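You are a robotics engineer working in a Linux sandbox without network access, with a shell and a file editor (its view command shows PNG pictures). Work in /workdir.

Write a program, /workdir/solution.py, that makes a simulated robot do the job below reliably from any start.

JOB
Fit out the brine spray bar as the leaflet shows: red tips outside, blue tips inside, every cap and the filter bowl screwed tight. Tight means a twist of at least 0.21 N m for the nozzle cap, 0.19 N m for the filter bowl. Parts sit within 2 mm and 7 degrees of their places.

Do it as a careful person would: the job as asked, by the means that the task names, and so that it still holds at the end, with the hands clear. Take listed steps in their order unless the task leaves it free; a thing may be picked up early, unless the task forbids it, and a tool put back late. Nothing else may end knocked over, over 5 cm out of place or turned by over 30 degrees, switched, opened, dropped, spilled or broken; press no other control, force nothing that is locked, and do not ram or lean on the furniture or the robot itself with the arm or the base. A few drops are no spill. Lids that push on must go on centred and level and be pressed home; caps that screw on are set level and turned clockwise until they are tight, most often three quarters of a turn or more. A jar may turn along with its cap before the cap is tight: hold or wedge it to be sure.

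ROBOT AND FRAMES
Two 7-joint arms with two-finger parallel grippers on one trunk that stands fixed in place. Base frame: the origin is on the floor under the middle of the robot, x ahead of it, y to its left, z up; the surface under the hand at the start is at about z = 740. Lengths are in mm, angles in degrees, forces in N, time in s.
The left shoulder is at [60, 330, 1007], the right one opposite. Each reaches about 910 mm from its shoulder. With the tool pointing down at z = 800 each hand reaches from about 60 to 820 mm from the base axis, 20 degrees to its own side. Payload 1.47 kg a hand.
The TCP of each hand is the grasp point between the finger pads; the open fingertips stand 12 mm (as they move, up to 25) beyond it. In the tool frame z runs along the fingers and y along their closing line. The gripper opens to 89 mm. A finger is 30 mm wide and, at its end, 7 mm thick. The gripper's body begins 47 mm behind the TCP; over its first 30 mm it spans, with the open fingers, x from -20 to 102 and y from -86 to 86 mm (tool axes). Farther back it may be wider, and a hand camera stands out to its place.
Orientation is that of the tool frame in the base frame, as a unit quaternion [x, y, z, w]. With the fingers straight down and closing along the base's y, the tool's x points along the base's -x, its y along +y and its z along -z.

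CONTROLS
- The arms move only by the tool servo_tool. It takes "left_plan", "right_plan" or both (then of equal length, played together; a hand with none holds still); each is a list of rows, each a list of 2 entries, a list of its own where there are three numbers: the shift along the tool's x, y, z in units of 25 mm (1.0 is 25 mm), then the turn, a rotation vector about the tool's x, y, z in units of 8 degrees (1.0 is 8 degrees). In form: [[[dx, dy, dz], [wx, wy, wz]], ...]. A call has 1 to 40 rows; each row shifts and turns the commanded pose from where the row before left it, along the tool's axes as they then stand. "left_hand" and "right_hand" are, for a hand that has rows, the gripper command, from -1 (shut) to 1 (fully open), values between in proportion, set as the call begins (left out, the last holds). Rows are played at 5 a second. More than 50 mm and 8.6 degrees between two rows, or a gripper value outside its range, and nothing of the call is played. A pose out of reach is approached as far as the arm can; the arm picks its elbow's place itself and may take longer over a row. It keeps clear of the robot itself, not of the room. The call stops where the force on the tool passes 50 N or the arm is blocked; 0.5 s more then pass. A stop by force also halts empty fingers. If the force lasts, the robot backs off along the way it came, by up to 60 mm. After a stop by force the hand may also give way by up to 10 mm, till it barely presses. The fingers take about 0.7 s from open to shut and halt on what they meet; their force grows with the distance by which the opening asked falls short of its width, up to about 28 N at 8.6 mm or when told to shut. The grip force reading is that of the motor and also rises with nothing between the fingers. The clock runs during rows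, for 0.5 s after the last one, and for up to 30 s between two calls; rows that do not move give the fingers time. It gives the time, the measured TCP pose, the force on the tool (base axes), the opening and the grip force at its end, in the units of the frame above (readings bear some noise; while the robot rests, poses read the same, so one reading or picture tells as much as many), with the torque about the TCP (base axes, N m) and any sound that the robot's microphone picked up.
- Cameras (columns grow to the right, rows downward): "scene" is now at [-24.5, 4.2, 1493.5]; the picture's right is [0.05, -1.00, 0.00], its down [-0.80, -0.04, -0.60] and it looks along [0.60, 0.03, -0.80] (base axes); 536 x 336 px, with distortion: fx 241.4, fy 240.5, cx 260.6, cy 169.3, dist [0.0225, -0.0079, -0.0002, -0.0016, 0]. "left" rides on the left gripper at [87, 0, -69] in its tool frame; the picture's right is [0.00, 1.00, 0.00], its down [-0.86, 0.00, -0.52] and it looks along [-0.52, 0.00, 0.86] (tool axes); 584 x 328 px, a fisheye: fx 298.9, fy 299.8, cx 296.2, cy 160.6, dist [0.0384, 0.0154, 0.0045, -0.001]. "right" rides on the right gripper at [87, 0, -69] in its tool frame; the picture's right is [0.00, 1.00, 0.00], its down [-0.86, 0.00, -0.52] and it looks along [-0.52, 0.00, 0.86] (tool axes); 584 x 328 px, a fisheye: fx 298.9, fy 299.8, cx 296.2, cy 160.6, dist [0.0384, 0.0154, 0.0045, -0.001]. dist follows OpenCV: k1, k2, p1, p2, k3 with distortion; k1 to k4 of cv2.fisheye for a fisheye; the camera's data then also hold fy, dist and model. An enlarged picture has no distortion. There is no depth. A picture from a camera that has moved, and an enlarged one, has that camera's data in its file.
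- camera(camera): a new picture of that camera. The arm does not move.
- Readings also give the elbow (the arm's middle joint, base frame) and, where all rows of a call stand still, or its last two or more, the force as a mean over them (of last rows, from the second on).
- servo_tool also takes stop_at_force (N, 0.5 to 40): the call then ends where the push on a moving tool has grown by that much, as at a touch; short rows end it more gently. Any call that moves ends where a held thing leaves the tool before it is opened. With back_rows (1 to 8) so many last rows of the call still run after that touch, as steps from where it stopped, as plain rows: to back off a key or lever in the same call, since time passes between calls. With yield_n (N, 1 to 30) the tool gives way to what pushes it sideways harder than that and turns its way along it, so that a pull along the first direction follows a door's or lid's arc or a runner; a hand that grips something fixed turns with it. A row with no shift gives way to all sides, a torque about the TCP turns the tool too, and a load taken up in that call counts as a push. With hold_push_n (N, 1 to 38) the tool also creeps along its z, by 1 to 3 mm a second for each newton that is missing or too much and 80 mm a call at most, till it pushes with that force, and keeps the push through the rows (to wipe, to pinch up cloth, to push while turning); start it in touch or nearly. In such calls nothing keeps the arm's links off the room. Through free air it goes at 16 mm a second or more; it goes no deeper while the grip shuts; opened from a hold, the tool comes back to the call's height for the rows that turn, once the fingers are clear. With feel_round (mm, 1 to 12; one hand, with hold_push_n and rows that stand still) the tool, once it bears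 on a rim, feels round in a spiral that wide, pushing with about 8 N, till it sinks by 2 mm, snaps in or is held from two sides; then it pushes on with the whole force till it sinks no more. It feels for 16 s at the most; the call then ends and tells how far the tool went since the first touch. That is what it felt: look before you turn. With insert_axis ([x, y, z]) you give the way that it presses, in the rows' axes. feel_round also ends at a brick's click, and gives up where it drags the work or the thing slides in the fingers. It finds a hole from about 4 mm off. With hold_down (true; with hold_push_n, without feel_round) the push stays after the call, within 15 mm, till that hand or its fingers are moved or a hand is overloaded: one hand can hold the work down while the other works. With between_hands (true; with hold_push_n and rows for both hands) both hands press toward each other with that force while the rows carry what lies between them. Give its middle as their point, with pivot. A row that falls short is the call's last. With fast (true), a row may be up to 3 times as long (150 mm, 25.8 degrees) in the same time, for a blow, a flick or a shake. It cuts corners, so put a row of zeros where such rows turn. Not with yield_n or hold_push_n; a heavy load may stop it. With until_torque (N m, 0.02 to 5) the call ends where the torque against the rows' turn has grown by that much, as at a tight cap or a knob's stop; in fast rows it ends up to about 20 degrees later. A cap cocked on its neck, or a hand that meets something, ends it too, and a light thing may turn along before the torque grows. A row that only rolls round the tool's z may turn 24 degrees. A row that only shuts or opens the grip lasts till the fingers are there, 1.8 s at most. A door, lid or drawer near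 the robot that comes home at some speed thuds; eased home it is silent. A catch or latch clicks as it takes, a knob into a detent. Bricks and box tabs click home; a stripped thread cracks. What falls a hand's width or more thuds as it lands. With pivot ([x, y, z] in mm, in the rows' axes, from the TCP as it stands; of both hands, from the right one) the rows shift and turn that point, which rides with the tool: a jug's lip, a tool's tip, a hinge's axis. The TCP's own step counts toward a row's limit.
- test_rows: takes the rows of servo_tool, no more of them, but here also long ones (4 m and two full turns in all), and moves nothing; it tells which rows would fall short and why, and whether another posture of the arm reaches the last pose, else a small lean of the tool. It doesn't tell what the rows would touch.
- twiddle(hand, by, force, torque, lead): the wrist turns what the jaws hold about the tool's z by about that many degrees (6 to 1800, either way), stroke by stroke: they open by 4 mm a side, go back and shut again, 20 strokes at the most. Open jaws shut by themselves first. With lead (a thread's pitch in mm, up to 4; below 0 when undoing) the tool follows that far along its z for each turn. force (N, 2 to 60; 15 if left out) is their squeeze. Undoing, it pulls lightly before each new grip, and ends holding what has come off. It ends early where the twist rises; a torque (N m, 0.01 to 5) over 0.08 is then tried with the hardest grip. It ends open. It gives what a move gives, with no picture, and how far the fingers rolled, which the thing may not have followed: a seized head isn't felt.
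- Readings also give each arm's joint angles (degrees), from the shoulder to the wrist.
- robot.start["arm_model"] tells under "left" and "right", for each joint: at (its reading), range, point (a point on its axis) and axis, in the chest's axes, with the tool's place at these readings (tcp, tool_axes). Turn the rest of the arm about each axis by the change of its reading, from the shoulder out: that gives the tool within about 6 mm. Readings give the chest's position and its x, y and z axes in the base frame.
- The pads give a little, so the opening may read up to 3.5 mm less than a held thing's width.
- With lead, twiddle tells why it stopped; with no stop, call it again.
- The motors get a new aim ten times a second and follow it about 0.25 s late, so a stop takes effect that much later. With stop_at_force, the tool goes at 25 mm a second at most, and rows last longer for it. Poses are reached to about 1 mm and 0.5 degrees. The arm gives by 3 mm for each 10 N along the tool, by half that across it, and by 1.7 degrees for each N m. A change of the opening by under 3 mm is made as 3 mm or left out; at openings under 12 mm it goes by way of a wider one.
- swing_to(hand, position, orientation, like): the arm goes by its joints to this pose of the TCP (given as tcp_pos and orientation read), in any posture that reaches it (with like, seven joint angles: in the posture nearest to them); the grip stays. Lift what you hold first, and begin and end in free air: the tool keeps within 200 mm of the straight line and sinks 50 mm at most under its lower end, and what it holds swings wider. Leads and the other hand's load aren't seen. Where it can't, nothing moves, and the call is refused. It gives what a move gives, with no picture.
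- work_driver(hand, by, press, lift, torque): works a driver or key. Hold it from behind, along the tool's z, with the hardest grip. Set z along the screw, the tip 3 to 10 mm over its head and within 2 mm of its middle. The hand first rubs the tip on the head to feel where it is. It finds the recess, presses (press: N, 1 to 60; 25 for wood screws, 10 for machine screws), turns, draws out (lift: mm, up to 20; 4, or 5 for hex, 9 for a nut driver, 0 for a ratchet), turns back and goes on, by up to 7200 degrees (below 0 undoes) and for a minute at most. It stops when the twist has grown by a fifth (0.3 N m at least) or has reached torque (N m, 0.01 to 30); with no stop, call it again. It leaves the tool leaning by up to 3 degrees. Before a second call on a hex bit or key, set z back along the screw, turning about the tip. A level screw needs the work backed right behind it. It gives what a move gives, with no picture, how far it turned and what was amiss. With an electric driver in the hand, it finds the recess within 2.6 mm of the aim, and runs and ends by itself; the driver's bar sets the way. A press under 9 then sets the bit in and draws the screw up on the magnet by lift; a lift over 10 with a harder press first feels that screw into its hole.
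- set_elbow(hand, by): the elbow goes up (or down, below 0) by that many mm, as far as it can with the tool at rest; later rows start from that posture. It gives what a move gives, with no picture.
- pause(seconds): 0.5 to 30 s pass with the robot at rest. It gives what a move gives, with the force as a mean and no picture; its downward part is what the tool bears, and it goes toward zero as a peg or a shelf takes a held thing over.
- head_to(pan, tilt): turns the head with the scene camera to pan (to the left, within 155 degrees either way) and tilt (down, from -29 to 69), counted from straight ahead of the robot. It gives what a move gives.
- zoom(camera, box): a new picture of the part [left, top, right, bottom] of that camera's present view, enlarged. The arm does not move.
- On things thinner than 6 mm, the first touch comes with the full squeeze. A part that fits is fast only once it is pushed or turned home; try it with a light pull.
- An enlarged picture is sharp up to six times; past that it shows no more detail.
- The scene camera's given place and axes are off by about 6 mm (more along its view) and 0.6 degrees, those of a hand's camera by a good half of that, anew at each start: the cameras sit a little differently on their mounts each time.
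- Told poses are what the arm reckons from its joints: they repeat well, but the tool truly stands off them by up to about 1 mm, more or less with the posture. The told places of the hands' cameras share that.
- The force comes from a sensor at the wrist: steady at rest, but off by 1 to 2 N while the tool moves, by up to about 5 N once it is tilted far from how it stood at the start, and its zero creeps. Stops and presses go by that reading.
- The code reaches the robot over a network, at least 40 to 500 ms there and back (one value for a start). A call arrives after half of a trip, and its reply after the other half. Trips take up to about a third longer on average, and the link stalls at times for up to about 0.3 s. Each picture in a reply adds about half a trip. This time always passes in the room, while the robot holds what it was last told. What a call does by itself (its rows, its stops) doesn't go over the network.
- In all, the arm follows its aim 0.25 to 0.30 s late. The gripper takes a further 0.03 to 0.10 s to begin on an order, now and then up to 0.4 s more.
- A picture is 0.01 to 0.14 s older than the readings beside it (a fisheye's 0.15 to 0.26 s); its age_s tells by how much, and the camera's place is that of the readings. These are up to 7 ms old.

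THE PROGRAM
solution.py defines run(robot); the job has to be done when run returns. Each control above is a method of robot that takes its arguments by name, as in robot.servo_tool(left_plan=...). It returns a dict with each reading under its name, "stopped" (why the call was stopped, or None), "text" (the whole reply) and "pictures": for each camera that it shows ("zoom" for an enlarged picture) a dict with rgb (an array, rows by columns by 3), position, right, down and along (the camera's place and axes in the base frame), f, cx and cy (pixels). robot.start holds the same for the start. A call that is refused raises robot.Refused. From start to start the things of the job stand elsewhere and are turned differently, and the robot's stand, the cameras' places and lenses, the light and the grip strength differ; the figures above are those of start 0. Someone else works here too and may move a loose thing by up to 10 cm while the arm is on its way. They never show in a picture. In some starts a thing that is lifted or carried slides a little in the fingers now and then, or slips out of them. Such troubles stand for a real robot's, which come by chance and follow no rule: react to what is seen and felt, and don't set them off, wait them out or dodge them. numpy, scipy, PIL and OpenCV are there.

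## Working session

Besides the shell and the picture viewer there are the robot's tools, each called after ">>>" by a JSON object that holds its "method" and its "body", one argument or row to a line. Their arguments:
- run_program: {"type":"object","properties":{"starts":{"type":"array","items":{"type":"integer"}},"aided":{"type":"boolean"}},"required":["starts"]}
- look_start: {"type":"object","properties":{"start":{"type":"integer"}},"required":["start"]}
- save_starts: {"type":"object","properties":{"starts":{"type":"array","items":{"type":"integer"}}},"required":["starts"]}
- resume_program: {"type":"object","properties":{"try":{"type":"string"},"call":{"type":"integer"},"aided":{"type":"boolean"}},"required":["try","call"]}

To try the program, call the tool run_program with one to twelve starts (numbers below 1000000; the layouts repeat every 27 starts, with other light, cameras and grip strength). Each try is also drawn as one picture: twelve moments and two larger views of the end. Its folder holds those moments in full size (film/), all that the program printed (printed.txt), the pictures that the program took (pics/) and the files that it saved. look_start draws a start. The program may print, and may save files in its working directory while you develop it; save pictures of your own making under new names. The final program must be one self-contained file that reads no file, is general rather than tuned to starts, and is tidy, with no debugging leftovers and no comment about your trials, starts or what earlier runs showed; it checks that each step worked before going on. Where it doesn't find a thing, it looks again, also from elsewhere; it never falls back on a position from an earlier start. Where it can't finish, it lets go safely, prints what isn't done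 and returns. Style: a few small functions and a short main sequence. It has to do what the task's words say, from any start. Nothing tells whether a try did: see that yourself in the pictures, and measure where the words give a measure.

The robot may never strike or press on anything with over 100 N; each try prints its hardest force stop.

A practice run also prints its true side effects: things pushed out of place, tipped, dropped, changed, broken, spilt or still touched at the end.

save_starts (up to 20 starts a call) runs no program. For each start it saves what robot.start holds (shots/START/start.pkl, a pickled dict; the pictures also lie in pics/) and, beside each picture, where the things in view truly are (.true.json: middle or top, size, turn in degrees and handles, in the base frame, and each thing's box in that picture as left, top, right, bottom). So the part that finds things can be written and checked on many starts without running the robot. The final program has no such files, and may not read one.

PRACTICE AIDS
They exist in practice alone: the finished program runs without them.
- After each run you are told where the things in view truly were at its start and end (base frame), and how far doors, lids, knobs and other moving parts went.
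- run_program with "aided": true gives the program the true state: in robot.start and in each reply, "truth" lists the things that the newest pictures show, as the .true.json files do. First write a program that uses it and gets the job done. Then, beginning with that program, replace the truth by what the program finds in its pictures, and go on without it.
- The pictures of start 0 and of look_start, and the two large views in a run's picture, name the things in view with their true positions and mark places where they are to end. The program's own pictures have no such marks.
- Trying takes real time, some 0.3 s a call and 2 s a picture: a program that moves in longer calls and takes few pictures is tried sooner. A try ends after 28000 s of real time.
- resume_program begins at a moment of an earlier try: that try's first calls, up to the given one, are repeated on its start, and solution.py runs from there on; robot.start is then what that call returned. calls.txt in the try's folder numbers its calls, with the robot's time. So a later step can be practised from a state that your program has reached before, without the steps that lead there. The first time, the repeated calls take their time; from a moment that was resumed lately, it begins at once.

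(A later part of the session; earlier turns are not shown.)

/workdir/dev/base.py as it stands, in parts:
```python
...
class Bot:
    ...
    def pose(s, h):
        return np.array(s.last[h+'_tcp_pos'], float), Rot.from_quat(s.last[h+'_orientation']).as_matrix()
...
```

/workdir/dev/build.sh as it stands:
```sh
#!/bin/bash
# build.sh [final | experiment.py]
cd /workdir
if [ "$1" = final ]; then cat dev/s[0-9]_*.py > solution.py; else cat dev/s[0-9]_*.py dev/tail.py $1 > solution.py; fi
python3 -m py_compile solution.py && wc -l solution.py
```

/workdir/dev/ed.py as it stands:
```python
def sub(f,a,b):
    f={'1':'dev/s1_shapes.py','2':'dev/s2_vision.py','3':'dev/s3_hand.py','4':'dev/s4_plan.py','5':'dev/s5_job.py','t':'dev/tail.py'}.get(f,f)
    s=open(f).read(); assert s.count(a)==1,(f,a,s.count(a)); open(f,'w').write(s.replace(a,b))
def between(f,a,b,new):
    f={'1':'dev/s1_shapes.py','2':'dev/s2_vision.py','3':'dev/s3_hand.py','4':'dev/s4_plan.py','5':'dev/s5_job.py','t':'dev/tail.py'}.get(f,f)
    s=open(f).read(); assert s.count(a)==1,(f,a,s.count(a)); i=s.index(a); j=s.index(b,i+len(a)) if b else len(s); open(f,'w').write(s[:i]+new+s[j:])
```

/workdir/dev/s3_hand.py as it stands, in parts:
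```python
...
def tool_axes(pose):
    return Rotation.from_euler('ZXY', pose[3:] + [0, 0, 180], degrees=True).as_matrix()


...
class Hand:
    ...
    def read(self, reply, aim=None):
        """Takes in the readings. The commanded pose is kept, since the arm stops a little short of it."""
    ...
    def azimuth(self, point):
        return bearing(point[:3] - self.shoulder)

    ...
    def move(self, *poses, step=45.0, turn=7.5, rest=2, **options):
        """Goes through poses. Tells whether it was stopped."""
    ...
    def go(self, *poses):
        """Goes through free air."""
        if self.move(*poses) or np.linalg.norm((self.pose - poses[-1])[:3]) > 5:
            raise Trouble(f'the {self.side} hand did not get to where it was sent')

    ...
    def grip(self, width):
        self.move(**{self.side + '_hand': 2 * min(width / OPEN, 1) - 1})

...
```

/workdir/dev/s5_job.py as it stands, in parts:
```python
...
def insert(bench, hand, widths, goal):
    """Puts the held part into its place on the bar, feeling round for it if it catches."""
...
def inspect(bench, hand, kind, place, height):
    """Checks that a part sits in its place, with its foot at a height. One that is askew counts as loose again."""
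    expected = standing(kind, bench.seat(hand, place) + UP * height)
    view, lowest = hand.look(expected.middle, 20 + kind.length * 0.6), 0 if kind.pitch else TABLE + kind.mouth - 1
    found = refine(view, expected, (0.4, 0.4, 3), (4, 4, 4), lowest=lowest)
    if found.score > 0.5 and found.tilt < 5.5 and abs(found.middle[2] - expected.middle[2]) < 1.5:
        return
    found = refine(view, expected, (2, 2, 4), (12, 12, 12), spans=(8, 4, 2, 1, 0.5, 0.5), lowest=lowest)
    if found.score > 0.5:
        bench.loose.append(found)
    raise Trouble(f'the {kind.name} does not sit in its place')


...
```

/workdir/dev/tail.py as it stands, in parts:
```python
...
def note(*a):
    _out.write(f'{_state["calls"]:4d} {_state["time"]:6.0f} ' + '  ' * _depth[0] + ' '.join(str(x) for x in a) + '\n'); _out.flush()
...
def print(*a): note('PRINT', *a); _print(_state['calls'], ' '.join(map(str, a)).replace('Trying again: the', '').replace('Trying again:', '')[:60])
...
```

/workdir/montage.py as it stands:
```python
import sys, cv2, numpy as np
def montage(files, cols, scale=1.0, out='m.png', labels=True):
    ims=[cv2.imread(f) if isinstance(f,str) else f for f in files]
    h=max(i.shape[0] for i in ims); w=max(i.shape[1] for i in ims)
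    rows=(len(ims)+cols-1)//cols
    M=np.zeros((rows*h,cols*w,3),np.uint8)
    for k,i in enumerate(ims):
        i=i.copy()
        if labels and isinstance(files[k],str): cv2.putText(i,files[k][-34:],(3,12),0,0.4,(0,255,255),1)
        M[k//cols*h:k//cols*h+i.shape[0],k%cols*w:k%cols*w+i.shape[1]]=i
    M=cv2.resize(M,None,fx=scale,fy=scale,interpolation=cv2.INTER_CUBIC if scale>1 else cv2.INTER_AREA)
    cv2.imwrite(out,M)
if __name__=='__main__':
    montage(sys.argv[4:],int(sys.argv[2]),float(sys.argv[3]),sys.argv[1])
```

```bash
cd /workdir && python3 - <<'E'
import sys; sys.path.insert(0,'dev')
from ed import *
sub('3','np.linalg.norm((self.pose - poses[-1])[:3]) > 5:','np.linalg.norm((self.pose - poses[-1])[:3]) > 10:')
sub('5','abs(found.middle[2] - expected.middle[2]) < 1.5:','abs(found.middle[2] - expected.middle[2]) < 1.5 + kind.pitch:')
E
W=200 dev/lg 020_start0 127 215 "detect|place_fix|test_rows|refine|settle|grip|elbow"; sed -n '/^ 1[34][0-9].*<take_stock/,+16p' runs/020_start0/log.txt | sed 's/  */ /g' | head -18; grep -h elbow runs/020_start*/log.txt | sed 's/  */ /g' | cut -c1-170 | head -8; dev/build.sh
```

```text
 127 239 stopped: in row 8 (left hand): the held thing left the tool; the commanded p 
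 127 239 ! set_down Trouble('the filter bowl slipped out of the fingers')
 127 239 PRINT Trying again: the filter bowl slipped out of the fingers.
 127 239 > take_stock 
 141 266 <take_stock -> None 
 144 296 choose_grasp <filter bowl [638.69, 168.38, 765.4] t94.0 b120 s0.83> None -> (G[left [644.1 179.5 783.2 120.4 30. 52. ] rel135 (58, 48) held[-12. 0. 18.]], Goal[[440.2 319.4] None 0]) (19.4s)
 145 297 > look_at left [644.1 179.5 783.2 120.4 30. 52. ] <filter bowl [638.69, 168.38, 765.4] t94.0 b120 s0.83>
 147 302 <look_at -> <filter bowl [637.19, 168.8, 765.41] t94.0 b120 s0.97> 
 148 302 choose_grasp <filter bowl [637.19, 168.8, 765.41] t94.0 b120 s0.97> None -> (G[left [643.6 179.3 784.2 120.2 30. 52. ] rel135 (58, 48) held[-13.5 0. 18. ]], Goal[[440.2 319.4] None 0]) (20.0s
 148 302 > take G[left [643.6 179.3 784.2 120.2 30. 52. ] rel135 (58, 48) held[-13.5 0. 18. ]]
 162 343 > set_down left (58, 48) Goal[[440.2 319.4] None 0]
 165 348 examine_load -> None <filter bowl [-11.92, 0.32, 23.96] t138.7 b-179 s0.74>[-0.661, -0.009, -0.751] 
 169 356 feel [459.4 303.6 790.1 140. -0.5 -41.3] -> False at [460.4 303.4 790.2 139.8 -0.4 -41.5] w48.9 F[0.6, 0.3, -0.6] Tz0.06 q[-19.7, 80.8, -15.3] e1229 
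 170 358 stopped: in row 6 (left hand): the force on the tool changed by as much as w 
 170 358 feel [459.4 303.6 780.1 140. -0.5 -41.3] -> True at [459.9 303.5 785.7 140. -0.3 -41.6] w48.9 F[0.1, 0.0, 0.6] Tz0.01 q[-19.8, 80.3, -15.1] e1227 
 172 360 > look_at left [459.4 303.6 784.1 140. -0.5 -41.3] <filter bowl [440.72, 319.25, 775.7] t0.3 b-4 s0.74>
 175 364 <look_at -> <filter bowl [440.72, 319.25, 775.7] t0.3 b-4 s0.74> 
 175 364 > fit filter screen 0
 176 364 choose_grasp <filter screen [677.51, -57.73, 770.0] t0.1 b-98 s0.81> 0 -> (G[left [675.9 -56.8 790.8 149.9 0. 12. ] rel182 (37, 24) held[-2.5 -0. 20.8]], Goal[[599.9 119.6] 0 0.0]) 
 177 366 > look_at left [675.9 -56.8 790.8 149.9 0. 12. ] <filter screen [677.51, -57.73, 770.0] t0.1 b-98 s0.81>
 179 369 <look_at -> <filter screen [679.61, -54.16, 770.01] t0.0 b-43 s0.93> 
 180 369 choose_grasp <filter screen [679.61, -54.16, 770.01] t0.0 b-43 s0.93> 0 -> (G[left [678. -53.2 790.8 149.9 0. 12. ] rel182 (37, 24) held[-2.5 -0. 20.8]], Goal[[599.9 119.6] 0 0.0]) 
 180 369 > take G[left [678. -53.2 790.8 149.9 0. 12. ] rel182 (37, 24) held[-2.5 -0. 20.8]]
 193 387 > insert left (37, 24) Goal[[599.9 119.6] 0 0.0]
 196 391 examine_load -> None <filter screen [-2.67, -0.1, 21.3] t168.0 b-1 s0.96>[0.208, -0.002, -0.978] 
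 198 395 feel [598.4 120.7 860.4 140. -0.1 12. ] -> False at [598.4 120.7 861.5 140.2 -0.2 11.9] w24.4 F[-0.1, 0.5, -0.4] Tz0.0 q[-0.8, 36.0, -19.5] e1263 
 203 401 feel [598.4 120.7 841.4 140. -0.1 12. ] -> False at [598.7 120.8 843.1 140.1 -0.2 11.9] w24.4 F[-0.6, 0.6, 2.7] Tz0.0 q[-1.3, 33.5, -19.3] e1258 
 206 404 inspect left filter screen 0 52 -> None 
 206 404 > fit filter bowl 0
 207 404 choose_grasp <filter bowl [440.72, 319.25, 775.7] t0.3 b-4 s0.74> 0 -> (G[left [440.6 319.3 767.9 139.9 0. 0. ] rel142 (65, 53) held[0.1 -0.1 -7.8]], Goal[[599.9 119.6] 0 0.0]) 
 208 406 > look_at left [440.6 319.3 767.9 139.9 0. 0. ] <filter bowl [440.72, 319.25, 775.7] t0.3 b-4 s0.74>
 211 410 <look_at -> <filter bowl [441.08, 318.97, 774.01] t0.0 b103 s0.70> 
 212 410 choose_grasp <filter bowl [441.08, 318.97, 774.01] t0.0 b103 s0.70> 0 -> (G[left [441.1 319. 766.3 139.9 0. 0. ] rel142 (65, 53) held[-0. -0. -7.8]], Goal[[599.9 119.6] 0 0.0]) 
 212 410 > take G[left [441.1 319. 766.3 139.9 0. 0. ] rel142 (65, 53) held[-0. -0. -7.8]]
 141 266 <take_stock -> None 
 <strainer [578.45, -23.38, 754.0] t0.0 b76 s0.80>
 <strainer [633.28, 179.49, 754.0] t0.0 b75 s0.41>
 <cap [411.11, 195.97, 748.0] t0.0 b13 s0.94>
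 <cap [583.2, 282.55, 748.0] t0.0 b-66 s0.93>
 <filter bowl [638.69, 168.38, 765.4] t94.0 b120 s0.83>
 <strainer [661.33, 1.43, 754.0] t0.0 b115 s0.83>
 <cap [393.23, -204.12, 748.0] t0.0 b-8 s0.95>
 <cap [644.61, -206.3, 748.0] t0.0 b-62 s0.64>
 <strainer [513.69, -5.28, 754.0] t0.0 b-0 s0.72>
 <red tip [376.26, 17.84, 749.0] t0.0 b36 s0.74>
 <red tip [370.03, -153.59, 749.0] t0.0 b-9 s0.70>
 <blue tip [418.28, 4.1, 749.0] t0.0 b-30 s0.68>
 <blue tip [465.67, -295.72, 749.0] t0.0 b-9 s0.54>
 <filter screen [677.51, -57.73, 770.0] t0.1 b-98 s0.81> 
 144 296 choose_grasp <filter bowl [638.69, 168.38, 765.4] t94.0 b120 s0.83> None -> (G[left [644.1 179.5 783.2 120.4 30. 52. ] rel135 (58, 48) held[-12. 0. 18.]], Goal[[440.2 319.4] None 0]) (19.4s)
 145 297 > look_at left [644.1 179.5 783.2 120.4 30. 52. ] <filter bowl [638.69, 168.38, 765.4] t94.0 b120 s0.83>
 127 239 GO from [498.9 333.2 883.6 323. -0. 52. ] to [696.6 322.1 904.3 320. 0. -41.9] at [613.1 327.8 895.7 321.2 0.1 -2.4] w0.0 F[0.2, 0.0, -0.2] Tz0.0 q[4.8, 54.0, 13
 152 329 elbow [60.8, 58.3, -86.6] e1234 -> at [644.3 179.6 894.2 120.1 30. 52. ] w58.0 F[-0.7, 0.6, -0.4] Tz0.08 q[60.8, 58.2, -86.6] e1234
 118 226 elbow [60.4, 27.0, 88.7] e1286 -> at [608.7 317.3 881.7 321.9 0.2 -34.7] w61.2 F[-0.2, 0.1, 0.1] Tz0.01 q[60.3, 27.1, 88.7] e1286
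 131 246 elbow [-38.4, 89.2, 148.3] e1285 -> at [402.6 364.3 902.7 290.1 0. 59.2] w54.2 F[-0.2, 0.0, -0.7] Tz-0.03 q[-38.4, 89.1, 148.2] e1285
 134 249 elbow [-38.9, 89.2, 149.0] e1284 -> at [401.3 366.8 900.1 290.1 0.3 60.1] w54.2 F[-0.2, -0.2, -0.4] Tz-0.05 q[-38.9, 89.2, 149.0] e1284
 150 272 elbow [-37.9, 84.1, 149.1] e1284 -> at [402.3 365.7 879.1 290.1 -0.1 56.1] w65.1 F[0.0, 0.1, -0.2] Tz-0.01 q[-37.9, 84.1, 149.1] e1284
 106 191 elbow [31.2, 44.2, 131.6] e1236 -> at [ 460.9 -156.1 873.9 282.9 0.1 -14.9] w80.4 F[0.1, -0.5, 0.0] Tz-0.02 q[22.1, 41.7, 137.1] e1241
 112 197 elbow [51.5, 21.2, 106.2] e1258 -> at [ 459.9 -157.5 880.4 281.5 -0. -34.9] w60.4 F[0.2, -0.4, -0.1] Tz-0.02 q[51.4, 21.2, 106.2] e1258
1363 solution.py
```

>>> {"method": "run_program", "body": {
  "starts": [0,1,2,3,4,5,6,7]
}}

```text
start 0: the program ran to its end; ended at 1513 s after 792 calls; force stops 0; side effects: none; picture: runs/021_start0/film.png
truly, at the start (base frame, mm): tip strainer middle [635.0, 181.0, 754.0], turned 34.0 degrees; red spray tip middle [379.0, 20.0, 749.0], turned 159.0 degrees; tip strainer middle [662.0, 4.0, 754.0], turned -173.0 degrees; blue spray tip middle [468.0, -294.0, 749.0], turned -24.0 degrees; tip strainer middle [580.0, -23.0, 754.0], turned -102.0 degrees; blue spray tip middle [420.0, 6.0, 749.0], turned -18.0 degrees; tip strainer middle [515.0, -2.0, 754.0], turned -176.0 degrees; red spray tip middle [373.0, -152.0, 749.0], turned 180.0 degrees; filter screen middle [680.0, -55.0, 770.0], turned 82.0 degrees; nozzle cap middle [412.0, 195.0, 748.0], turned -174.0 degrees; nozzle cap middle [582.0, 281.0, 748.0], turned -59.0 degrees; nozzle cap middle [646.0, -205.0, 748.0], turned 155.0 degrees; nozzle cap middle [396.0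, -202.0, 748.0], turned 135.0 degrees; filter bowl middle [486.0, 343.0, 765.0], turned -37.0 degrees; strainer block middle [490.0, 120.0, 749.0], turned -90.0 degrees
truly, at the end (base frame, mm): tip strainer middle [600.0, -216.0, 802.0], turned 9.0 degrees; red spray tip middle [600.0, 24.0, 824.0], turned 144.0 degrees; tip strainer middle [600.0, 25.0, 802.0], turned -174.0 degrees; blue spray tip middle [600.0, -135.0, 824.0], turned -29.0 degrees; tip strainer middle [600.0, -135.0, 802.0], turned -149.0 degrees; blue spray tip middle [600.0, -56.0, 824.0], turned -33.0 degrees; tip strainer middle [600.0, -55.0, 802.0], turned -173.0 degrees; red spray tip middle [600.0, -215.0, 824.0], turned 167.0 degrees; nozzle cap middle [600.0, -55.0, 814.0], turned -72.0 degrees; nozzle cap middle [600.0, 25.0, 814.0], turned 81.0 degrees; nozzle cap middle [600.0, -135.0, 814.0], turned -130.0 degrees; nozzle cap middle [600.0, -215.0, 814.0], turned -3.0 degrees; filter bowl middle [600.0, 120.0, 826.0], turned 150.0 degrees

start 1: the program ran to its end; ended at 1472 s after 807 calls; force stops 0; side effects: none; picture: runs/021_start1/film.png
truly, at the start (base frame, mm): tip strainer middle [540.0, 299.0, 754.0], turned 165.0 degrees; red spray tip middle [569.0, -284.0, 749.0], turned 118.0 degrees; tip strainer middle [421.0, 57.0, 754.0], turned 48.0 degrees; blue spray tip middle [646.0, -429.0, 749.0], turned 135.0 degrees; tip strainer middle [642.0, -107.0, 754.0], turned -122.0 degrees; blue spray tip middle [538.0, -17.0, 749.0], turned 111.0 degrees; tip strainer middle [747.0, 346.0, 754.0], turned -146.0 degrees; red spray tip middle [539.0, 58.0, 749.0], turned 109.0 degrees; filter screen middle [634.0, 15.0, 770.0], turned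 131.0 degrees; nozzle cap middle [567.0, 212.0, 748.0], turned 7.0 degrees; nozzle cap middle [426.0, 221.0, 748.0], turned 66.0 degrees; nozzle cap middle [399.0, -59.0, 748.0], turned 27.0 degrees; nozzle cap middle [499.0, -97.0, 748.0], turned -101.0 degrees; filter bowl middle [623.0, 307.0, 765.0], turned -47.0 degrees; strainer block middle [490.0, 170.0, 749.0], turned -90.0 degrees
truly, at the end (base frame, mm): tip strainer middle [600.0, -5.0, 802.0], turned 164.0 degrees; red spray tip middle [600.0, -165.0, 824.0], turned 104.0 degrees; tip strainer middle [600.0, -165.0, 802.0], turned 48.0 degrees; blue spray tip middle [600.0, -85.0, 824.0], turned 133.0 degrees; tip strainer middle [601.0, -85.0, 802.0], turned -129.0 degrees; blue spray tip middle [600.0, -5.0, 824.0], turned 89.0 degrees; tip strainer middle [600.0, 75.0, 802.0], turned -155.0 degrees; red spray tip middle [600.0, 75.0, 824.0], turned 93.0 degrees; filter screen middle [600.0, 170.0, 822.0], turned 131.0 degrees; nozzle cap middle [600.0, -5.0, 814.0], turned -171.0 degrees; nozzle cap middle [600.0, 75.0, 814.0], turned -146.0 degrees; nozzle cap middle [600.0, -85.0, 814.0], turned 169.0 degrees; nozzle cap middle [600.0, -165.0, 814.0], turned 129.0 degrees; filter bowl middle [600.0, 170.0, 826.0], turned 91.0 degrees

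start 2: the program ran to its end; ended at 1662 s after 779 calls; force stops 0; side effects: none; picture: runs/021_start2/film.png
truly, at the start (base frame, mm): tip strainer middle [460.0, 189.0, 754.0], turned -37.0 degrees; red spray tip middle [598.0, -393.0, 749.0], turned 166.0 degrees; tip strainer middle [542.0, -122.0, 754.0], turned -123.0 degrees; blue spray tip middle [614.0, 161.0, 749.0], turned -151.0 degrees; tip strainer middle [440.0, -142.0, 754.0], turned -127.0 degrees; blue spray tip middle [638.0, -315.0, 749.0], turned 115.0 degrees; tip strainer middle [700.0, -151.0, 754.0], turned 112.0 degrees; red spray tip middle [485.0, -257.0, 749.0], turned -125.0 degrees; filter screen middle [606.0, -44.0, 770.0], turned 101.0 degrees; nozzle cap middle [761.0, 232.0, 748.0], turned -7.0 degrees; nozzle cap middle [505.0, 292.0, 748.0], turned 131.0 degrees; nozzle cap middle [650.0, -378.0, 748.0], turned -74.0 degrees; nozzle cap middle [594.0, -156.0, 748.0], turned 111.0 degrees; filter bowl middle [596.0, 354.0, 765.0], turned 49.0 degrees; strainer block middle [540.0, 120.0, 749.0], turned -90.0 degrees
truly, at the end (base frame, mm): tip strainer middle [650.0, 25.0, 802.0], turned -36.0 degrees; red spray tip middle [650.0, -216.0, 824.0], turned 154.0 degrees; tip strainer middle [650.0, -56.0, 802.0], turned -125.0 degrees; blue spray tip middle [650.0, -135.0, 824.0], turned 126.0 degrees; tip strainer middle [650.0, -136.0, 802.0], turned -135.0 degrees; blue spray tip middle [650.0, -56.0, 824.0], turned 104.0 degrees; tip strainer middle [650.0, -215.0, 802.0], turned 116.0 degrees; red spray tip middle [650.0, 24.0, 824.0], turned -140.0 degrees; filter screen middle [650.0, 120.0, 822.0], turned 111.0 degrees; nozzle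 cap middle [650.0, -55.0, 814.0], turned 173.0 degrees; nozzle cap middle [650.0, 25.0, 814.0], turned -69.0 degrees; nozzle cap middle [650.0, -215.0, 814.0], turned 97.0 degrees; nozzle cap middle [650.0, -135.0, 814.0], turned -109.0 degrees; filter bowl middle [650.0, 120.0, 826.0], turned -149.0 degrees
499  cap is not between the fingers.

start 3: the program ran to its end; ended at 1470 s after 816 calls; force stops 0; side effects: none; picture: runs/021_start3/film.png
truly, at the start (base frame, mm): tip strainer middle [585.0, 266.0, 754.0], turned 27.0 degrees; red spray tip middle [681.0, -266.0, 749.0], turned 89.0 degrees; tip strainer middle [673.0, 88.0, 754.0], turned -43.0 degrees; blue spray tip middle [683.0, -363.0, 749.0], turned -176.0 degrees; tip strainer middle [366.0, 73.0, 754.0], turned -142.0 degrees; blue spray tip middle [662.0, 49.0, 749.0], turned 174.0 degrees; tip strainer middle [531.0, -112.0, 754.0], turned -100.0 degrees; red spray tip middle [490.0, -392.0, 749.0], turned -159.0 degrees; filter screen middle [562.0, 92.0, 770.0], turned 93.0 degrees; nozzle cap middle [553.0, 145.0, 748.0], turned -69.0 degrees; nozzle cap middle [599.0, 220.0, 748.0], turned 11.0 degrees; nozzle cap middle [424.0, -269.0, 748.0], turned 77.0 degrees; nozzle cap middle [515.0, -277.0, 748.0], turned 13.0 degrees; filter bowl middle [464.0, -171.0, 765.0], turned 102.0 degrees; strainer block middle [490.0, 70.0, 749.0], turned -90.0 degrees
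truly, at the end (base frame, mm): tip strainer middle [600.0, -25.0, 802.0], turned 34.0 degrees; red spray tip middle [600.0, -25.0, 824.0], turned 90.0 degrees; tip strainer middle [600.0, -105.0, 802.0], turned 160.0 degrees; blue spray tip middle [600.0, -186.0, 824.0], turned 180.0 degrees; tip strainer middle [600.0, -185.0, 802.0], turned -155.0 degrees; blue spray tip middle [600.0, -106.0, 824.0], turned 150.0 degrees; tip strainer middle [600.0, -265.0, 802.0], turned -109.0 degrees; red spray tip middle [600.0, -265.0, 824.0], turned -173.0 degrees; filter screen middle [599.0, 70.0, 822.0], turned 103.0 degrees; nozzle cap middle [600.0, -105.0, 814.0], turned 161.0 degrees; nozzle cap middle [600.0, -25.0, 814.0], turned -168.0 degrees; nozzle cap middle [600.0, -265.0, 814.0], turned -172.0 degrees; nozzle cap middle [600.0, -185.0, 814.0], turned 117.0 degrees; filter bowl middle [600.0, 70.0, 826.0], turned -158.0 degrees
251  red tip slipped out of the fingers.
538  cap is not between the fingers.

start 4: the program ran to its end; ended at 1383 s after 668 calls; force stops 0; side effects: none; picture: runs/021_start4/film.png
truly, at the start (base frame, mm): tip strainer middle [395.0, 24.0, 754.0], turned -49.0 degrees; red spray tip middle [276.0, -282.0, 749.0], turned -43.0 degrees; tip strainer middle [423.0, 139.0, 754.0], turned -39.0 degrees; blue spray tip middle [412.0, -85.0, 749.0], turned 150.0 degrees; tip strainer middle [352.0, 152.0, 754.0], turned 161.0 degrees; blue spray tip middle [419.0, -121.0, 749.0], turned -1.0 degrees; tip strainer middle [495.0, -301.0, 754.0], turned 142.0 degrees; red spray tip middle [242.0, -30.0, 749.0], turned 110.0 degrees; filter screen middle [420.0, 81.0, 770.0], turned 48.0 degrees;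 nozzle cap middle [308.0, -197.0, 748.0], turned -127.0 degrees; nozzle cap middle [548.0, 66.0, 748.0], turned -66.0 degrees; nozzle cap middle [232.0, -335.0, 748.0], turned 123.0 degrees; nozzle cap middle [325.0, -270.0, 748.0], turned 100.0 degrees; filter bowl middle [235.0, -105.0, 765.0], turned 108.0 degrees; strainer block middle [340.0, 20.0, 749.0], turned -90.0 degrees; leaflet middle [673.0, -255.0, 873.0], turned -100.0 degrees
truly, at the end (base frame, mm): tip strainer middle [450.0, -315.0, 802.0], turned -90.0 degrees; red spray tip middle [450.0, -315.0, 825.0], turned -32.0 degrees; tip strainer middle [451.0, -75.0, 802.0], turned -38.0 degrees; blue spray tip middle [450.0, -155.0, 824.0], turned 95.0 degrees; tip strainer middle [450.0, -155.0, 802.0], turned 150.0 degrees; blue spray tip middle [451.0, -235.0, 824.0], turned -70.0 degrees; tip strainer middle [450.0, -235.0, 802.0], turned 167.0 degrees; red spray tip middle [450.0, -75.0, 824.0], turned 97.0 degrees; filter screen middle [420.0, 81.0, 770.0], turned 48.0 degrees; nozzle cap middle [450.0, -155.0, 814.0], turned 35.0 degrees; nozzle cap middle [450.0, -75.0, 814.0], turned 66.0 degrees; nozzle cap middle [232.0, -335.0, 748.0], turned 123.0 degrees; nozzle cap middle [450.0, -235.0, 814.0], turned -80.0 degrees; filter bowl middle [235.0, -105.0, 765.0], turned 108.0 degrees
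210  no strainer was found.
664 Stopped: the cap does not get tight. Not done: cap, cap, fil

start 5: the program ran to its end; ended at 1480 s after 783 calls; force stops 0; side effects: none; picture: runs/021_start5/film.png
truly, at the start (base frame, mm): tip strainer middle [547.0, 318.0, 754.0], turned 90.0 degrees; red spray tip middle [458.0, 124.0, 749.0], turned -176.0 degrees; tip strainer middle [584.0, 385.0, 754.0], turned -132.0 degrees; blue spray tip middle [583.0, -36.0, 749.0], turned -7.0 degrees; tip strainer middle [588.0, 245.0, 754.0], turned -128.0 degrees; blue spray tip middle [519.0, -165.0, 749.0], turned -119.0 degrees; tip strainer middle [578.0, -153.0, 754.0], turned 142.0 degrees; red spray tip middle [467.0, -117.0, 749.0], turned -81.0 degrees; filter screen middle [431.0, -13.0, 770.0], turned -74.0 degrees; nozzle cap middle [485.0, 206.0, 748.0], turned -95.0 degrees; nozzle cap middle [475.0, 71.0, 748.0], turned 77.0 degrees; nozzle cap middle [702.0, -141.0, 748.0], turned -103.0 degrees; nozzle cap middle [586.0, -321.0, 748.0], turned 30.0 degrees; filter bowl middle [693.0, 168.0, 765.0], turned 127.0 degrees; strainer block middle [540.0, 120.0, 749.0], turned -90.0 degrees
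truly, at the end (base frame, mm): tip strainer middle [650.0, -55.0, 802.0], turned 86.0 degrees; red spray tip middle [650.0, 25.0, 824.0], turned 160.0 degrees; tip strainer middle [650.0, 25.0, 802.0], turned -130.0 degrees; blue spray tip middle [651.0, -55.0, 824.0], turned -30.0 degrees; tip strainer middle [650.0, -135.0, 802.0], turned -141.0 degrees; blue spray tip middle [650.0, -136.0, 824.0], turned -133.0 degrees; tip strainer middle [650.0, -215.0, 802.0], turned 145.0 degrees; red spray tip middle [650.0, -216.0, 824.0], turned -87.0 degrees; filter screen middle [650.0, 120.0, 822.0], turned -74.0 degrees; nozzle cap middle [650.0, 25.0, 814.0], turned 76.0 degrees; nozzle cap middle [650.0, -55.0, 814.0], turned -112.0 degrees; nozzle cap middle [650.0, -135.0, 814.0], turned 67.0 degrees; nozzle cap middle [650.0, -215.0, 814.0], turned -150.0 degrees; filter bowl middle [650.0, 120.0, 826.0], turned -97.0 degrees

start 6: the program ran to its end; ended at 848 s after 482 calls; force stops 0; side effects: none; picture: runs/021_start6/film.png
truly, at the start (base frame, mm): tip strainer middle [750.0, 178.0, 754.0], turned 27.0 degrees; red spray tip middle [708.0, -311.0, 749.0], turned 138.0 degrees; tip strainer middle [655.0, 5.0, 754.0], turned -58.0 degrees; blue spray tip middle [596.0, -30.0, 749.0], turned -42.0 degrees; tip strainer middle [640.0, 413.0, 754.0], turned 45.0 degrees; tip strainer middle [652.0, -139.0, 754.0], turned 153.0 degrees; red spray tip middle [579.0, -316.0, 749.0], turned -167.0 degrees; filter screen middle [624.0, -189.0, 770.0], turned -106.0 degrees; nozzle cap middle [671.0, 188.0, 748.0], turned 19.0 degrees; nozzle cap middle [498.0, -38.0, 748.0], turned 153.0 degrees; nozzle cap middle [586.0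, -86.0, 748.0], turned -83.0 degrees; nozzle cap middle [539.0, -152.0, 748.0], turned 66.0 degrees; filter bowl middle [505.0, 180.0, 765.0], turned 12.0 degrees; strainer block middle [590.0, 120.0, 749.0], turned -90.0 degrees
truly, at the end (base frame, mm): tip strainer middle [700.0, -135.0, 802.0], turned 98.0 degrees; red spray tip middle [700.0, 24.0, 824.0], turned 78.0 degrees; tip strainer middle [700.0, -55.0, 802.0], turned -15.0 degrees; blue spray tip middle [700.0, -55.0, 825.0], turned -52.0 degrees; tip strainer middle [700.0, 25.0, 802.0], turned 39.0 degrees; tip strainer middle [700.0, -215.0, 802.0], turned 167.0 degrees; red spray tip middle [700.0, -215.0, 825.0], turned -166.0 degrees; filter screen middle [624.0, -189.0, 770.0], turned -106.0 degrees; nozzle cap middle [700.0, 25.0, 814.0], turned -177.0 degrees; nozzle cap middle [700.0, -55.0, 819.0], turned 153.0 degrees; nozzle cap middle [586.0, -86.0, 748.0], turned -83.0 degrees; nozzle cap middle [539.0, -152.0, 748.0], turned 66.0 degrees; filter bowl middle [505.0, 180.0, 765.0], turned 12.0 degrees
478 Stopped: the right hand did not get to where it was sent. No

start 7: the program ran to its end; ended at 1587 s after 802 calls; force stops 0; side effects: none; picture: runs/021_start7/film.png
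truly, at the start (base frame, mm): tip strainer middle [644.0, -32.0, 754.0], turned -131.0 degrees; red spray tip middle [642.0, -411.0, 749.0], turned -146.0 degrees; tip strainer middle [375.0, -19.0, 754.0], turned 70.0 degrees; blue spray tip middle [605.0, -340.0, 749.0], turned -75.0 degrees; tip strainer middle [563.0, -68.0, 754.0], turned 140.0 degrees; blue spray tip middle [568.0, -361.0, 749.0], turned -20.0 degrees; tip strainer middle [444.0, -294.0, 754.0], turned 83.0 degrees; red spray tip middle [442.0, -429.0, 749.0], turned 104.0 degrees; filter screen middle [382.0, 238.0, 770.0], turned -82.0 degrees; nozzle cap middle [664.0, 286.0, 748.0], turned 43.0 degrees; nozzle cap middle [579.0, 223.0, 748.0], turned -101.0 degrees; nozzle cap middle [468.0, -344.0, 748.0], turned -9.0 degrees; nozzle cap middle [525.0, -119.0, 748.0], turned 175.0 degrees; filter bowl middle [475.0, -200.0, 765.0], turned 99.0 degrees; strainer block middle [490.0, 70.0, 749.0], turned -90.0 degrees
truly, at the end (base frame, mm): red spray tip middle [600.0, -25.0, 824.0], turned -162.0 degrees; tip strainer middle [600.0, -185.0, 802.0], turned 72.0 degrees; blue spray tip middle [600.0, -106.0, 824.0], turned -79.0 degrees; tip strainer middle [600.0, -105.0, 802.0], turned 148.0 degrees; blue spray tip middle [600.0, -185.0, 824.0], turned -45.0 degrees; tip strainer middle [600.0, -265.0, 802.0], turned 63.0 degrees; red spray tip middle [600.0, -265.0, 824.0], turned 89.0 degrees; filter screen middle [600.0, 70.0, 822.0], turned -92.0 degrees; nozzle cap middle [600.0, -25.0, 814.0], turned -176.0 degrees; nozzle cap middle [600.0, -105.0, 814.0], turned 82.0 degrees; nozzle cap middle [600.0, -265.0, 814.0], turned 154.0 degrees; nozzle cap middle [600.0, -185.0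, 814.0], turned -83.0 degrees; filter bowl middle [600.0, 70.0, 826.0], turned -98.0 degrees
```

```bash
cd /workdir; W=190 dev/lg 021_start4 555 668 "detect|place_fix|test_rows|refine|settle|grip|choose|look_at"; echo; W=520 dev/lg 021_start6 466 482 "detect|place_fix|refine|settle|grip|choose|look_at"
```

```text
 555 1100 inspect right cap 175 66 -> None 
 555 1100 > fit cap 255
 561 1106 > take G[right [324.3 -269.9 767.7 180.1 0. 0. ] rel167 (43, 31) held[-0. -0. 19.7]]
 574 1127 > insert right (43, 31) Goal[[450.1 -235.2] 255 0.0]
 577 1130 examine_load -> None <cap [-0.47, -0.25, 20.19] t179.9 b160 s0.98>[-0.002, 0.001, -1.0] 
 579 1134 feel [450.6 -235.4 855.2 190. 0. -0.1] -> False at [450.6 -234.9 854.7 190.1 0.1 -0.1] w31.5 F[-0.3, 0.6, -0.6] Tz0.01 q[0.2, 42.5, 3.4] e1302 
 584 1140 stopped: in row 6 (right hand): the force on the tool changed by as much as 
 584 1140 feel [450.6 -235.4 837.2 190. 0. -0.1] -> True at [451.5 -235.2 847.6 190.1 0.1 -0.1] w31.5 F[-0.4, 0.5, -0.5] Tz0.01 q[0.1, 41.3, 3.4] e1301 
 585 1148 ROUND the right tool went since the first touch: [-0.3, -0.2, -0.3] stopped in row 2 (right hand): it sank and bears again, or is held from two sides; the commanded pose is now the
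 588 1151 inspect right cap 255 71 -> None 
 588 1151 > screw cap 255
 592 1162 feel [450.1 -235.2 838.7 323.7 0. 0. ] -> False at [449.5 -235.2 838.9 323.6 -0.2 0.2] w40.1 F[0.0, 0.4, 0.2] Tz0.01 q[0.0, 39.8, -129.9] e1301 
 595 1172 move -> False at [449.7 -234.9 837.8 63.5 0.2 0. ] w31.9 F[1.7, 2.7, -0.2] Tz0.04 q[0.1, 39.3, 130.1] e1301 
 599 1191 move -> False at [449.9 -235.1 837.4 63.5 0.3 0.1] w31.9 F[-1.8, 0.4, 5.2] Tz0.04 q[0.2, 39.6, 130.0] e1300 
 603 1211 move -> False at [449.8 -234.9 833.9 63.8 0.2 0.1] w31.9 F[1.1, 3.0, -0.5] Tz0.04 q[0.1, 38.8, 129.8] e1300 
 607 1226 stopped: in row 18 (right hand): the torque grew by the amount asked; the co 
 607 1226 move -> True at [449.7 -235. 834.7 207.3 0.1 -0.2] w31.9 F[0.1, -0.1, -0.3] Tz-0.02 q[-0.2, 39.0, -13.3] e1300 
 611 1235 move -> False at [449.4 -235.1 833.8 173.9 0. -0.2] w31.9 F[-0.2, 3.4, -0.2] Tz0.22 q[0.1, 38.8, 19.7] e1300 
 615 1244 stopped: in row 2 (right hand): the torque grew by the amount asked; the com 
 615 1244 move -> True at [450.1 -235.6 833.8 321.4 0.2 -0.2] w31.9 F[2.7, 0.9, -0.3] Tz-0.12 q[0.1, 38.2, -127.7] e1300 
 619 1256 move -> False at [449.6 -235.1 833.4 174.2 0.1 0. ] w31.9 F[0.1, 0.4, 0.1] Tz0.23 q[-0.1, 38.5, 19.7] e1300 
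 623 1265 stopped: in row 2 (right hand): the torque grew by the amount asked; the com 
 623 1265 move -> True at [449.4 -235. 833.4 321.1 0.3 -0. ] w31.9 F[0.2, 0.1, -0.3] Tz-0.15 q[0.2, 38.3, -127.6] e1300 
 627 1277 move -> False at [449.3 -234.9 833.3 174.3 0.1 -0.2] w31.9 F[-0.3, 0.2, 0.0] Tz0.21 q[-0.1, 38.7, 19.5] e1300 
 631 1286 stopped: in row 2 (right hand): the torque grew by the amount asked; the com 
 631 1286 move -> True at [449.7 -234.9 833.2 322.1 -0.3 0. ] w31.9 F[0.9, 0.1, -0.3] Tz-0.11 q[-0.2, 38.6, -128.1] e1300 
 635 1298 move -> False at [449.7 -235. 833. 174.2 0.2 0.2] w31.9 F[-0.1, -0.2, -0.4] Tz0.24 q[-0.3, 38.2, 19.9] e1300 
 639 1308 stopped: in row 3 (right hand): the torque grew by the amount asked; the com 
 639 1308 move -> True at [449.4 -234.8 832.8 319.3 0.1 -0.2] w31.9 F[0.0, 0.1, 0.5] Tz-0.12 q[-0.1, 38.1, -125.4] e1300 
 643 1319 move -> False at [449.6 -235. 834.7 174.2 0. 0. ] w31.9 F[0.0, 0.2, -0.2] Tz0.23 q[0.1, 38.6, 19.5] e1300 
 647 1328 stopped: in row 2 (right hand): the torque grew by the amount asked; the com 
 647 1328 move -> True at [450.1 -235.4 834.5 320.6 -0. 0.1] w31.9 F[-0.2, 0.2, 0.6] Tz-0.16 q[0.1, 38.7, -127.1] e1300 
 651 1342 move -> False at [450.3 -235.1 833.3 174.2 0. -0.1] w31.9 F[-0.3, 0.4, -0.2] Tz0.24 q[0.1, 38.6, 19.5] e1300 
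 655 1352 move -> False at [450.2 -235. 833.1 174.2 0. -0.1] w31.9 F[-0.4, 0.6, -0.2] Tz0.24 q[0.0, 38.6, 19.6] e1300 
 659 1362 stopped: in row 2 (right hand): the torque grew by the amount asked; the com 
 659 1362 move -> True at [449.9 -235.1 833. 321.9 0. -0.1] w31.9 F[1.1, 1.3, 0.1] Tz-0.11 q[-0.1, 38.2, -128.2] e1300 
 663 1374 move -> False at [449.3 -234.8 832.8 174. 0.1 -0.1] w31.9 F[-0.1, 0.4, -0.2] Tz0.24 q[-0.2, 38.5, 19.9] e1300 
 664 1375 ! screw Trouble('the cap does not get tight')
 664 1375 ! fit Trouble('the cap does not get tight')
 664 1375 PRINT Stopped: the cap does not get tight. Not done: cap, cap, filter screen, filter bowl

 470 827 feel [700.6 -52.8 837.7 80. 0. -11.7] -> False at [700.9 -52.7 839.7 79.8 -0.1 -11.7] w32.1 F[-1.4, -1.2, 3.0] Tz0.0 q[7.5, 57.3, 116.9] e1160 
 473 830 inspect right cap 175 71 -> None 
 473 830 > screw cap 175
 477 837 feel [700.1 -55.1 838.7 333.2 0. 0. ] -> False at [697.2 -55.2 877.2 144. -0.3 -8.7] w40.0 F[-0.2, -0.3, 0.0] Tz-0.01 q[-1.3, 90.3, 58.5] e1075 
 478 838 ! screw Trouble('the right hand did not get to where it was sent')
 478 838 ! fit Trouble('the right hand did not get to where it was sent')
 478 838 PRINT Stopped: the right hand did not get to where it was sent. Not done: cap, cap, cap, filter screen, filter bowl
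```

```bash
cd /workdir && for s in 0 1 2 3 4 5 6 7; do echo "start $s gf: $(grep -o 'gf2[0-9.]*\|gf3[0-9.]*\|gf1[0-9.]*' runs/021_start$s/log.txt | sort | sed -n '1p;$p' | tr '\n' ' ')"; awk '/> screw/{printf "\n  %s:", $5} /move ->/{match($0,/Tz[-0-9.]+/); printf " %s%s", ($0~/True/?"*":""), substr($0,RSTART+2,RLENGTH-2)}' runs/021_start$s/log.txt; echo; done
```

```text
start 0 gf: gf27.1 gf28.6 

  cap:
  cap:
  cap:
  cap:
  filter:
start 1 gf: gf27.5 gf28.7 

  cap:
  cap:
  cap:
  cap:
  filter:
start 2 gf: gf27.2 gf28.1 

  cap:
  cap:
  cap:
  cap:
  filter:
start 3 gf: gf27.0 gf28.7 

  cap:
  cap:
  cap:
  cap:
  filter:
start 4 gf: gf21.7 gf22.4 

  cap:
  cap:
  cap:
start 5 gf: gf25.2 gf26.6 

  cap:
  cap:
  cap:
  cap:
  filter:
start 6 gf: gf27.5 gf28.4 

  cap:
  cap:
start 7 gf: gf23.5 gf24.4 

  cap:
  cap:
  cap:
  cap:
  filter:
```

```bash
cd /workdir && for s in 0 2 4 5 7; do echo -n "start $s"; awk '/> screw/{printf "\n  %s:", $5} /move +->/{match($0,/Tz[-0-9.]+/); printf " %s%s", ($0~/True/?"*":""), substr($0,RSTART+2,RLENGTH-2)}' runs/021_start$s/log.txt | cut -c1-100; done
cat > /tmp/a.py <<'E'
exec(open('dev/lib.py').read())
sh=np.array([60,-330,1007.])
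for p in ([697.2,-55.2,877.2,144,-.3,-8.7],[700,-55,877,333,0,0],[700,-55,838,333,0,0]):
    p=np.array(p); x,y,z=(p[:3]-sh)@tool_axes(p)-[0,0,247]; print(np.hypot(np.hypot(x,y)-76,z))
E
python3 /tmp/a.py
cat > dev/x5.py <<'E'
def experiment(robot):
    h = Hand.__new__(Hand); h.robot, h.side, h.sign, h.held = robot, 'right', -1, None
    h.shoulder = np.array([60, -330, 1007.]); h.read(robot.pause(seconds=0.5))
    az = h.azimuth(h.pose)
    def P(w, z): return np.array([450.1, -235.2, z, az + w, 0, 0])
    def yaw():
        r = robot.camera(camera='right')
        return [t.get('yaw') for t in r.get('truth', []) if 'cap' in t['name'] and abs(t['centre'][1] + 235) < 5 and abs(t['centre'][0] - 450) < 5]
    def trial(z, limit, turn=3, arc=40, **k):
        h.go(P(200, z)); zero = h.twist; h.grip(0); w = h.width
        st = h.move(P(200 - arc, z), turn=turn, rest=0, until_torque=limit, **k); t = h.twist - zero; a = az + 200 - h.pose[3]
        h.grip(42); note(f'z{z} lim{limit} turn{turn} stop{st} after{a:.0f} T{t:.2f} w{w}', yaw())
    note(yaw())
    for lim in (0.25, 0.28, 0.32): trial(833.7, lim)
    for z in (829, 825, 822):
        for lim in (0.28, 0.34): trial(z, lim)
    trial(829, 0.32, 7.5, 60); trial(829, 0.32, 1, 20)
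    for z in (833.7, 826):
        h.go(P(180, z))
        for tq in (0.28, 0.4):
            r = robot.twiddle(hand='right', by=60, force=60, torque=tq); h.read(r)
            note('twiddle', z, tq, ' '.join(l for l in r['text'].split('\n') if not l.startswith(('left', 'right', 'time', 'chest', 'head')))[:400], r['right_grip_force'], yaw())
E
dev/build.sh dev/x5.py
```

```text
start 0
  cap: 0.03 0.03 0.03 *-0.06 0.31 0.31
  cap: 0.02 0.04 0.04 *-0.05 0.25 0.3
  cap: 0.04 0.04 0.04 *-0.07 0.24 0.3
  cap: 0.02 0.03 0.04 *-0.06 0.29 0.32
  filter: 0.05 0.05 0.05 0.05 *-0.23 *-0.34 *-0.32
start 2
  cap: -0.04 0.02 -0.04 *-0.08 *-0.11 0.29
  cap: -0.01 -0.03 0.02 *-0.1 *-0.08 *-0.13
  cap: 0.01 0.02 0.02 *-0.09 0.24 *-0.18
  cap: 0.01 0.0 0.01 *-0.08 *-0.15 *-0.15
  filter: 0.04 0.04 -0.04 -0.04 *-0.25 *-0.33 *-0.34
start 4
  cap: 0.0 0.03 -0.01 *-0.1 0.23 *-0.11 0.21 *-0.1 0.24 0.25
  cap: 0.03 0.03 0.04 *-0.04 0.23 *-0.1 0.21 *-0.14 0.19 *-0.11 0.25 0.25
  cap: 0.04 0.04 0.04 *-0.02 0.22 *-0.12 0.23 *-0.15 0.21 *-0.11 0.24 *-0.12 0.23 *-0.16 0.24 0.24 *
start 5
  cap: 0.03 0.03 0.02 *-0.07 0.25 0.27
  cap: 0.06 0.05 0.02 *-0.04 0.27 0.33
  cap: 0.03 0.06 0.05 *-0.04 0.3 0.32
  cap: 0.0 -0.01 0.07 *-0.03 0.29 0.34
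  filter: 0.04 0.02 0.03 -0.04 *-0.25 *-0.31 *-0.26
start 7
  cap: -0.03 0.02 0.01 *-0.09 0.24 0.2 *-0.17 0.22 0.18 *-0.2 0.22 0.21
  cap: -0.06 -0.02 -0.01 *-0.09 0.18 *-0.17 0.22 0.23
  cap: 0.03 -0.01 0.03 *-0.06 0.21 *-0.14 0.25 0.26
  cap: -0.04 0.02 -0.04 *-0.06 0.2 *-0.17 0.23 0.22
  filter: 0.04 -0.01 0.03 0.03 *-0.18 *-0.35 *-0.36
648.1216151203336
631.5138143948184
625.4635862873978
1385 solution.py
```

>>> {"method": "resume_program", "body": {
  "try": "021_start4",
  "call": 664,
  "aided": true
}}

```text
start 4: the program crashed; ended at 1516 s after 67 calls; force stops 0; side effects: none; picture: runs/022_start4/film.png
truly, at the start (base frame, mm): tip strainer middle [395.0, 24.0, 754.0], turned -49.0 degrees; red spray tip middle [276.0, -282.0, 749.0], turned -43.0 degrees; tip strainer middle [423.0, 139.0, 754.0], turned -39.0 degrees; blue spray tip middle [412.0, -85.0, 749.0], turned 150.0 degrees; tip strainer middle [352.0, 152.0, 754.0], turned 161.0 degrees; blue spray tip middle [419.0, -121.0, 749.0], turned -1.0 degrees; tip strainer middle [495.0, -301.0, 754.0], turned 142.0 degrees; red spray tip middle [242.0, -30.0, 749.0], turned 110.0 degrees; filter screen middle [420.0, 81.0, 770.0], turned 48.0 degrees; nozzle cap middle [308.0, -197.0, 748.0], turned -127.0 degrees; nozzle cap middle [548.0, 66.0, 748.0], turned -66.0 degrees; nozzle cap middle [232.0, -335.0, 748.0], turned 123.0 degrees; nozzle cap middle [325.0, -270.0, 748.0], turned 100.0 degrees; filter bowl middle [235.0, -105.0, 765.0], turned 108.0 degrees; strainer block middle [340.0, 20.0, 749.0], turned -90.0 degrees; leaflet middle [673.0, -255.0, 873.0], turned -100.0 degrees
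truly, at the end (base frame, mm): tip strainer middle [450.0, -315.0, 802.0], turned -90.0 degrees; red spray tip middle [450.0, -315.0, 825.0], turned -32.0 degrees; tip strainer middle [451.0, -75.0, 802.0], turned -38.0 degrees; blue spray tip middle [450.0, -155.0, 824.0], turned 95.0 degrees; tip strainer middle [450.0, -155.0, 802.0], turned 150.0 degrees; blue spray tip middle [451.0, -235.0, 824.0], turned -72.0 degrees; tip strainer middle [450.0, -235.0, 802.0], turned 167.0 degrees; red spray tip middle [450.0, -75.0, 824.0], turned 97.0 degrees; filter screen middle [420.0, 81.0, 770.0], turned 48.0 degrees; nozzle cap middle [450.0, -155.0, 814.0], turned 35.0 degrees; nozzle cap middle [450.0, -75.0, 814.0], turned 66.0 degrees; nozzle cap middle [232.0, -335.0, 748.0], turned 123.0 degrees; nozzle cap middle [450.0, -235.0, 814.0], turned -81.0 degrees; filter bowl middle [235.0, -105.0, 765.0], turned 108.0 degrees; leaflet middle [673.0, -255.0, 873.0], turned -100.0 degrees; strainer block middle [340.0, 20.0, 749.0], turned -90.0 degrees
Traceback (most recent call last):
  File "solution.py", line 1363, in run
    dump(0)
    ~~~~^^^
  File "solution.py", line 1347, in dump
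    b = _state['bench']; d = dict(b.__dict__, robot=None, hands=[dict(h.__dict__, robot=None) for h in b.hands], views=[v.n for v in b.views])
        ~~~~~~^^^^^^^^^
KeyError: 'bench'
```

```bash
cd /workdir && grep -v stopped: runs/022_start4/log.txt | sed 's/  */ /g' | cut -c1-420; sed -i 's/^    dump(0)$/    if "bench" in _state: dump(0)/' dev/tail.py; tail -3 dev/tail.py
```

```text
 2 1376 [-80.0]
 7 1383 z833.7 lim0.25 turn3 stopTrue after2 T-0.12 w31.9 [-79.0]
 12 1393 z833.7 lim0.28 turn3 stopFalse after40 T0.24 w31.9 [-80.0]
 17 1404 z833.7 lim0.32 turn3 stopFalse after40 T0.24 w31.9 [-81.0]
 22 1413 z829 lim0.28 turn3 stopTrue after10 T-0.12 w31.9 [-80.0]
 27 1422 z829 lim0.34 turn3 stopTrue after29 T-0.16 w31.9 [-81.0]
 32 1428 z825 lim0.28 turn3 stopTrue after2 T-0.18 w31.9 [-80.0]
 37 1438 z825 lim0.34 turn3 stopFalse after39 T0.26 w31.9 [-83.0]
 42 1446 z822 lim0.28 turn3 stopTrue after1 T-0.14 w31.5 [-82.0]
 47 1451 z822 lim0.34 turn3 stopTrue after1 T-0.18 w31.5 [-82.0]
 52 1458 z829 lim0.32 turn7.5 stopTrue after30 T-0.11 w31.9 [-81.0]
 57 1465 z829 lim0.32 turn1 stopTrue after-0 T-0.13 w31.9 [-81.0]
 62 1490 twiddle 833.7 0.4 fingers rolled: 60.0 strokes: 1 0.2 [-80.0]
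 67 1515 twiddle 826 0.4 fingers rolled: 60.0 strokes: 1 0.0 [-81.0]
    try: (globals().get('experiment') or _run)(_Robot(robot))
    except Exception: note(traceback.format_exc()); _print(traceback.format_exc()[-130:])
    if "bench" in _state: dump(0)
```

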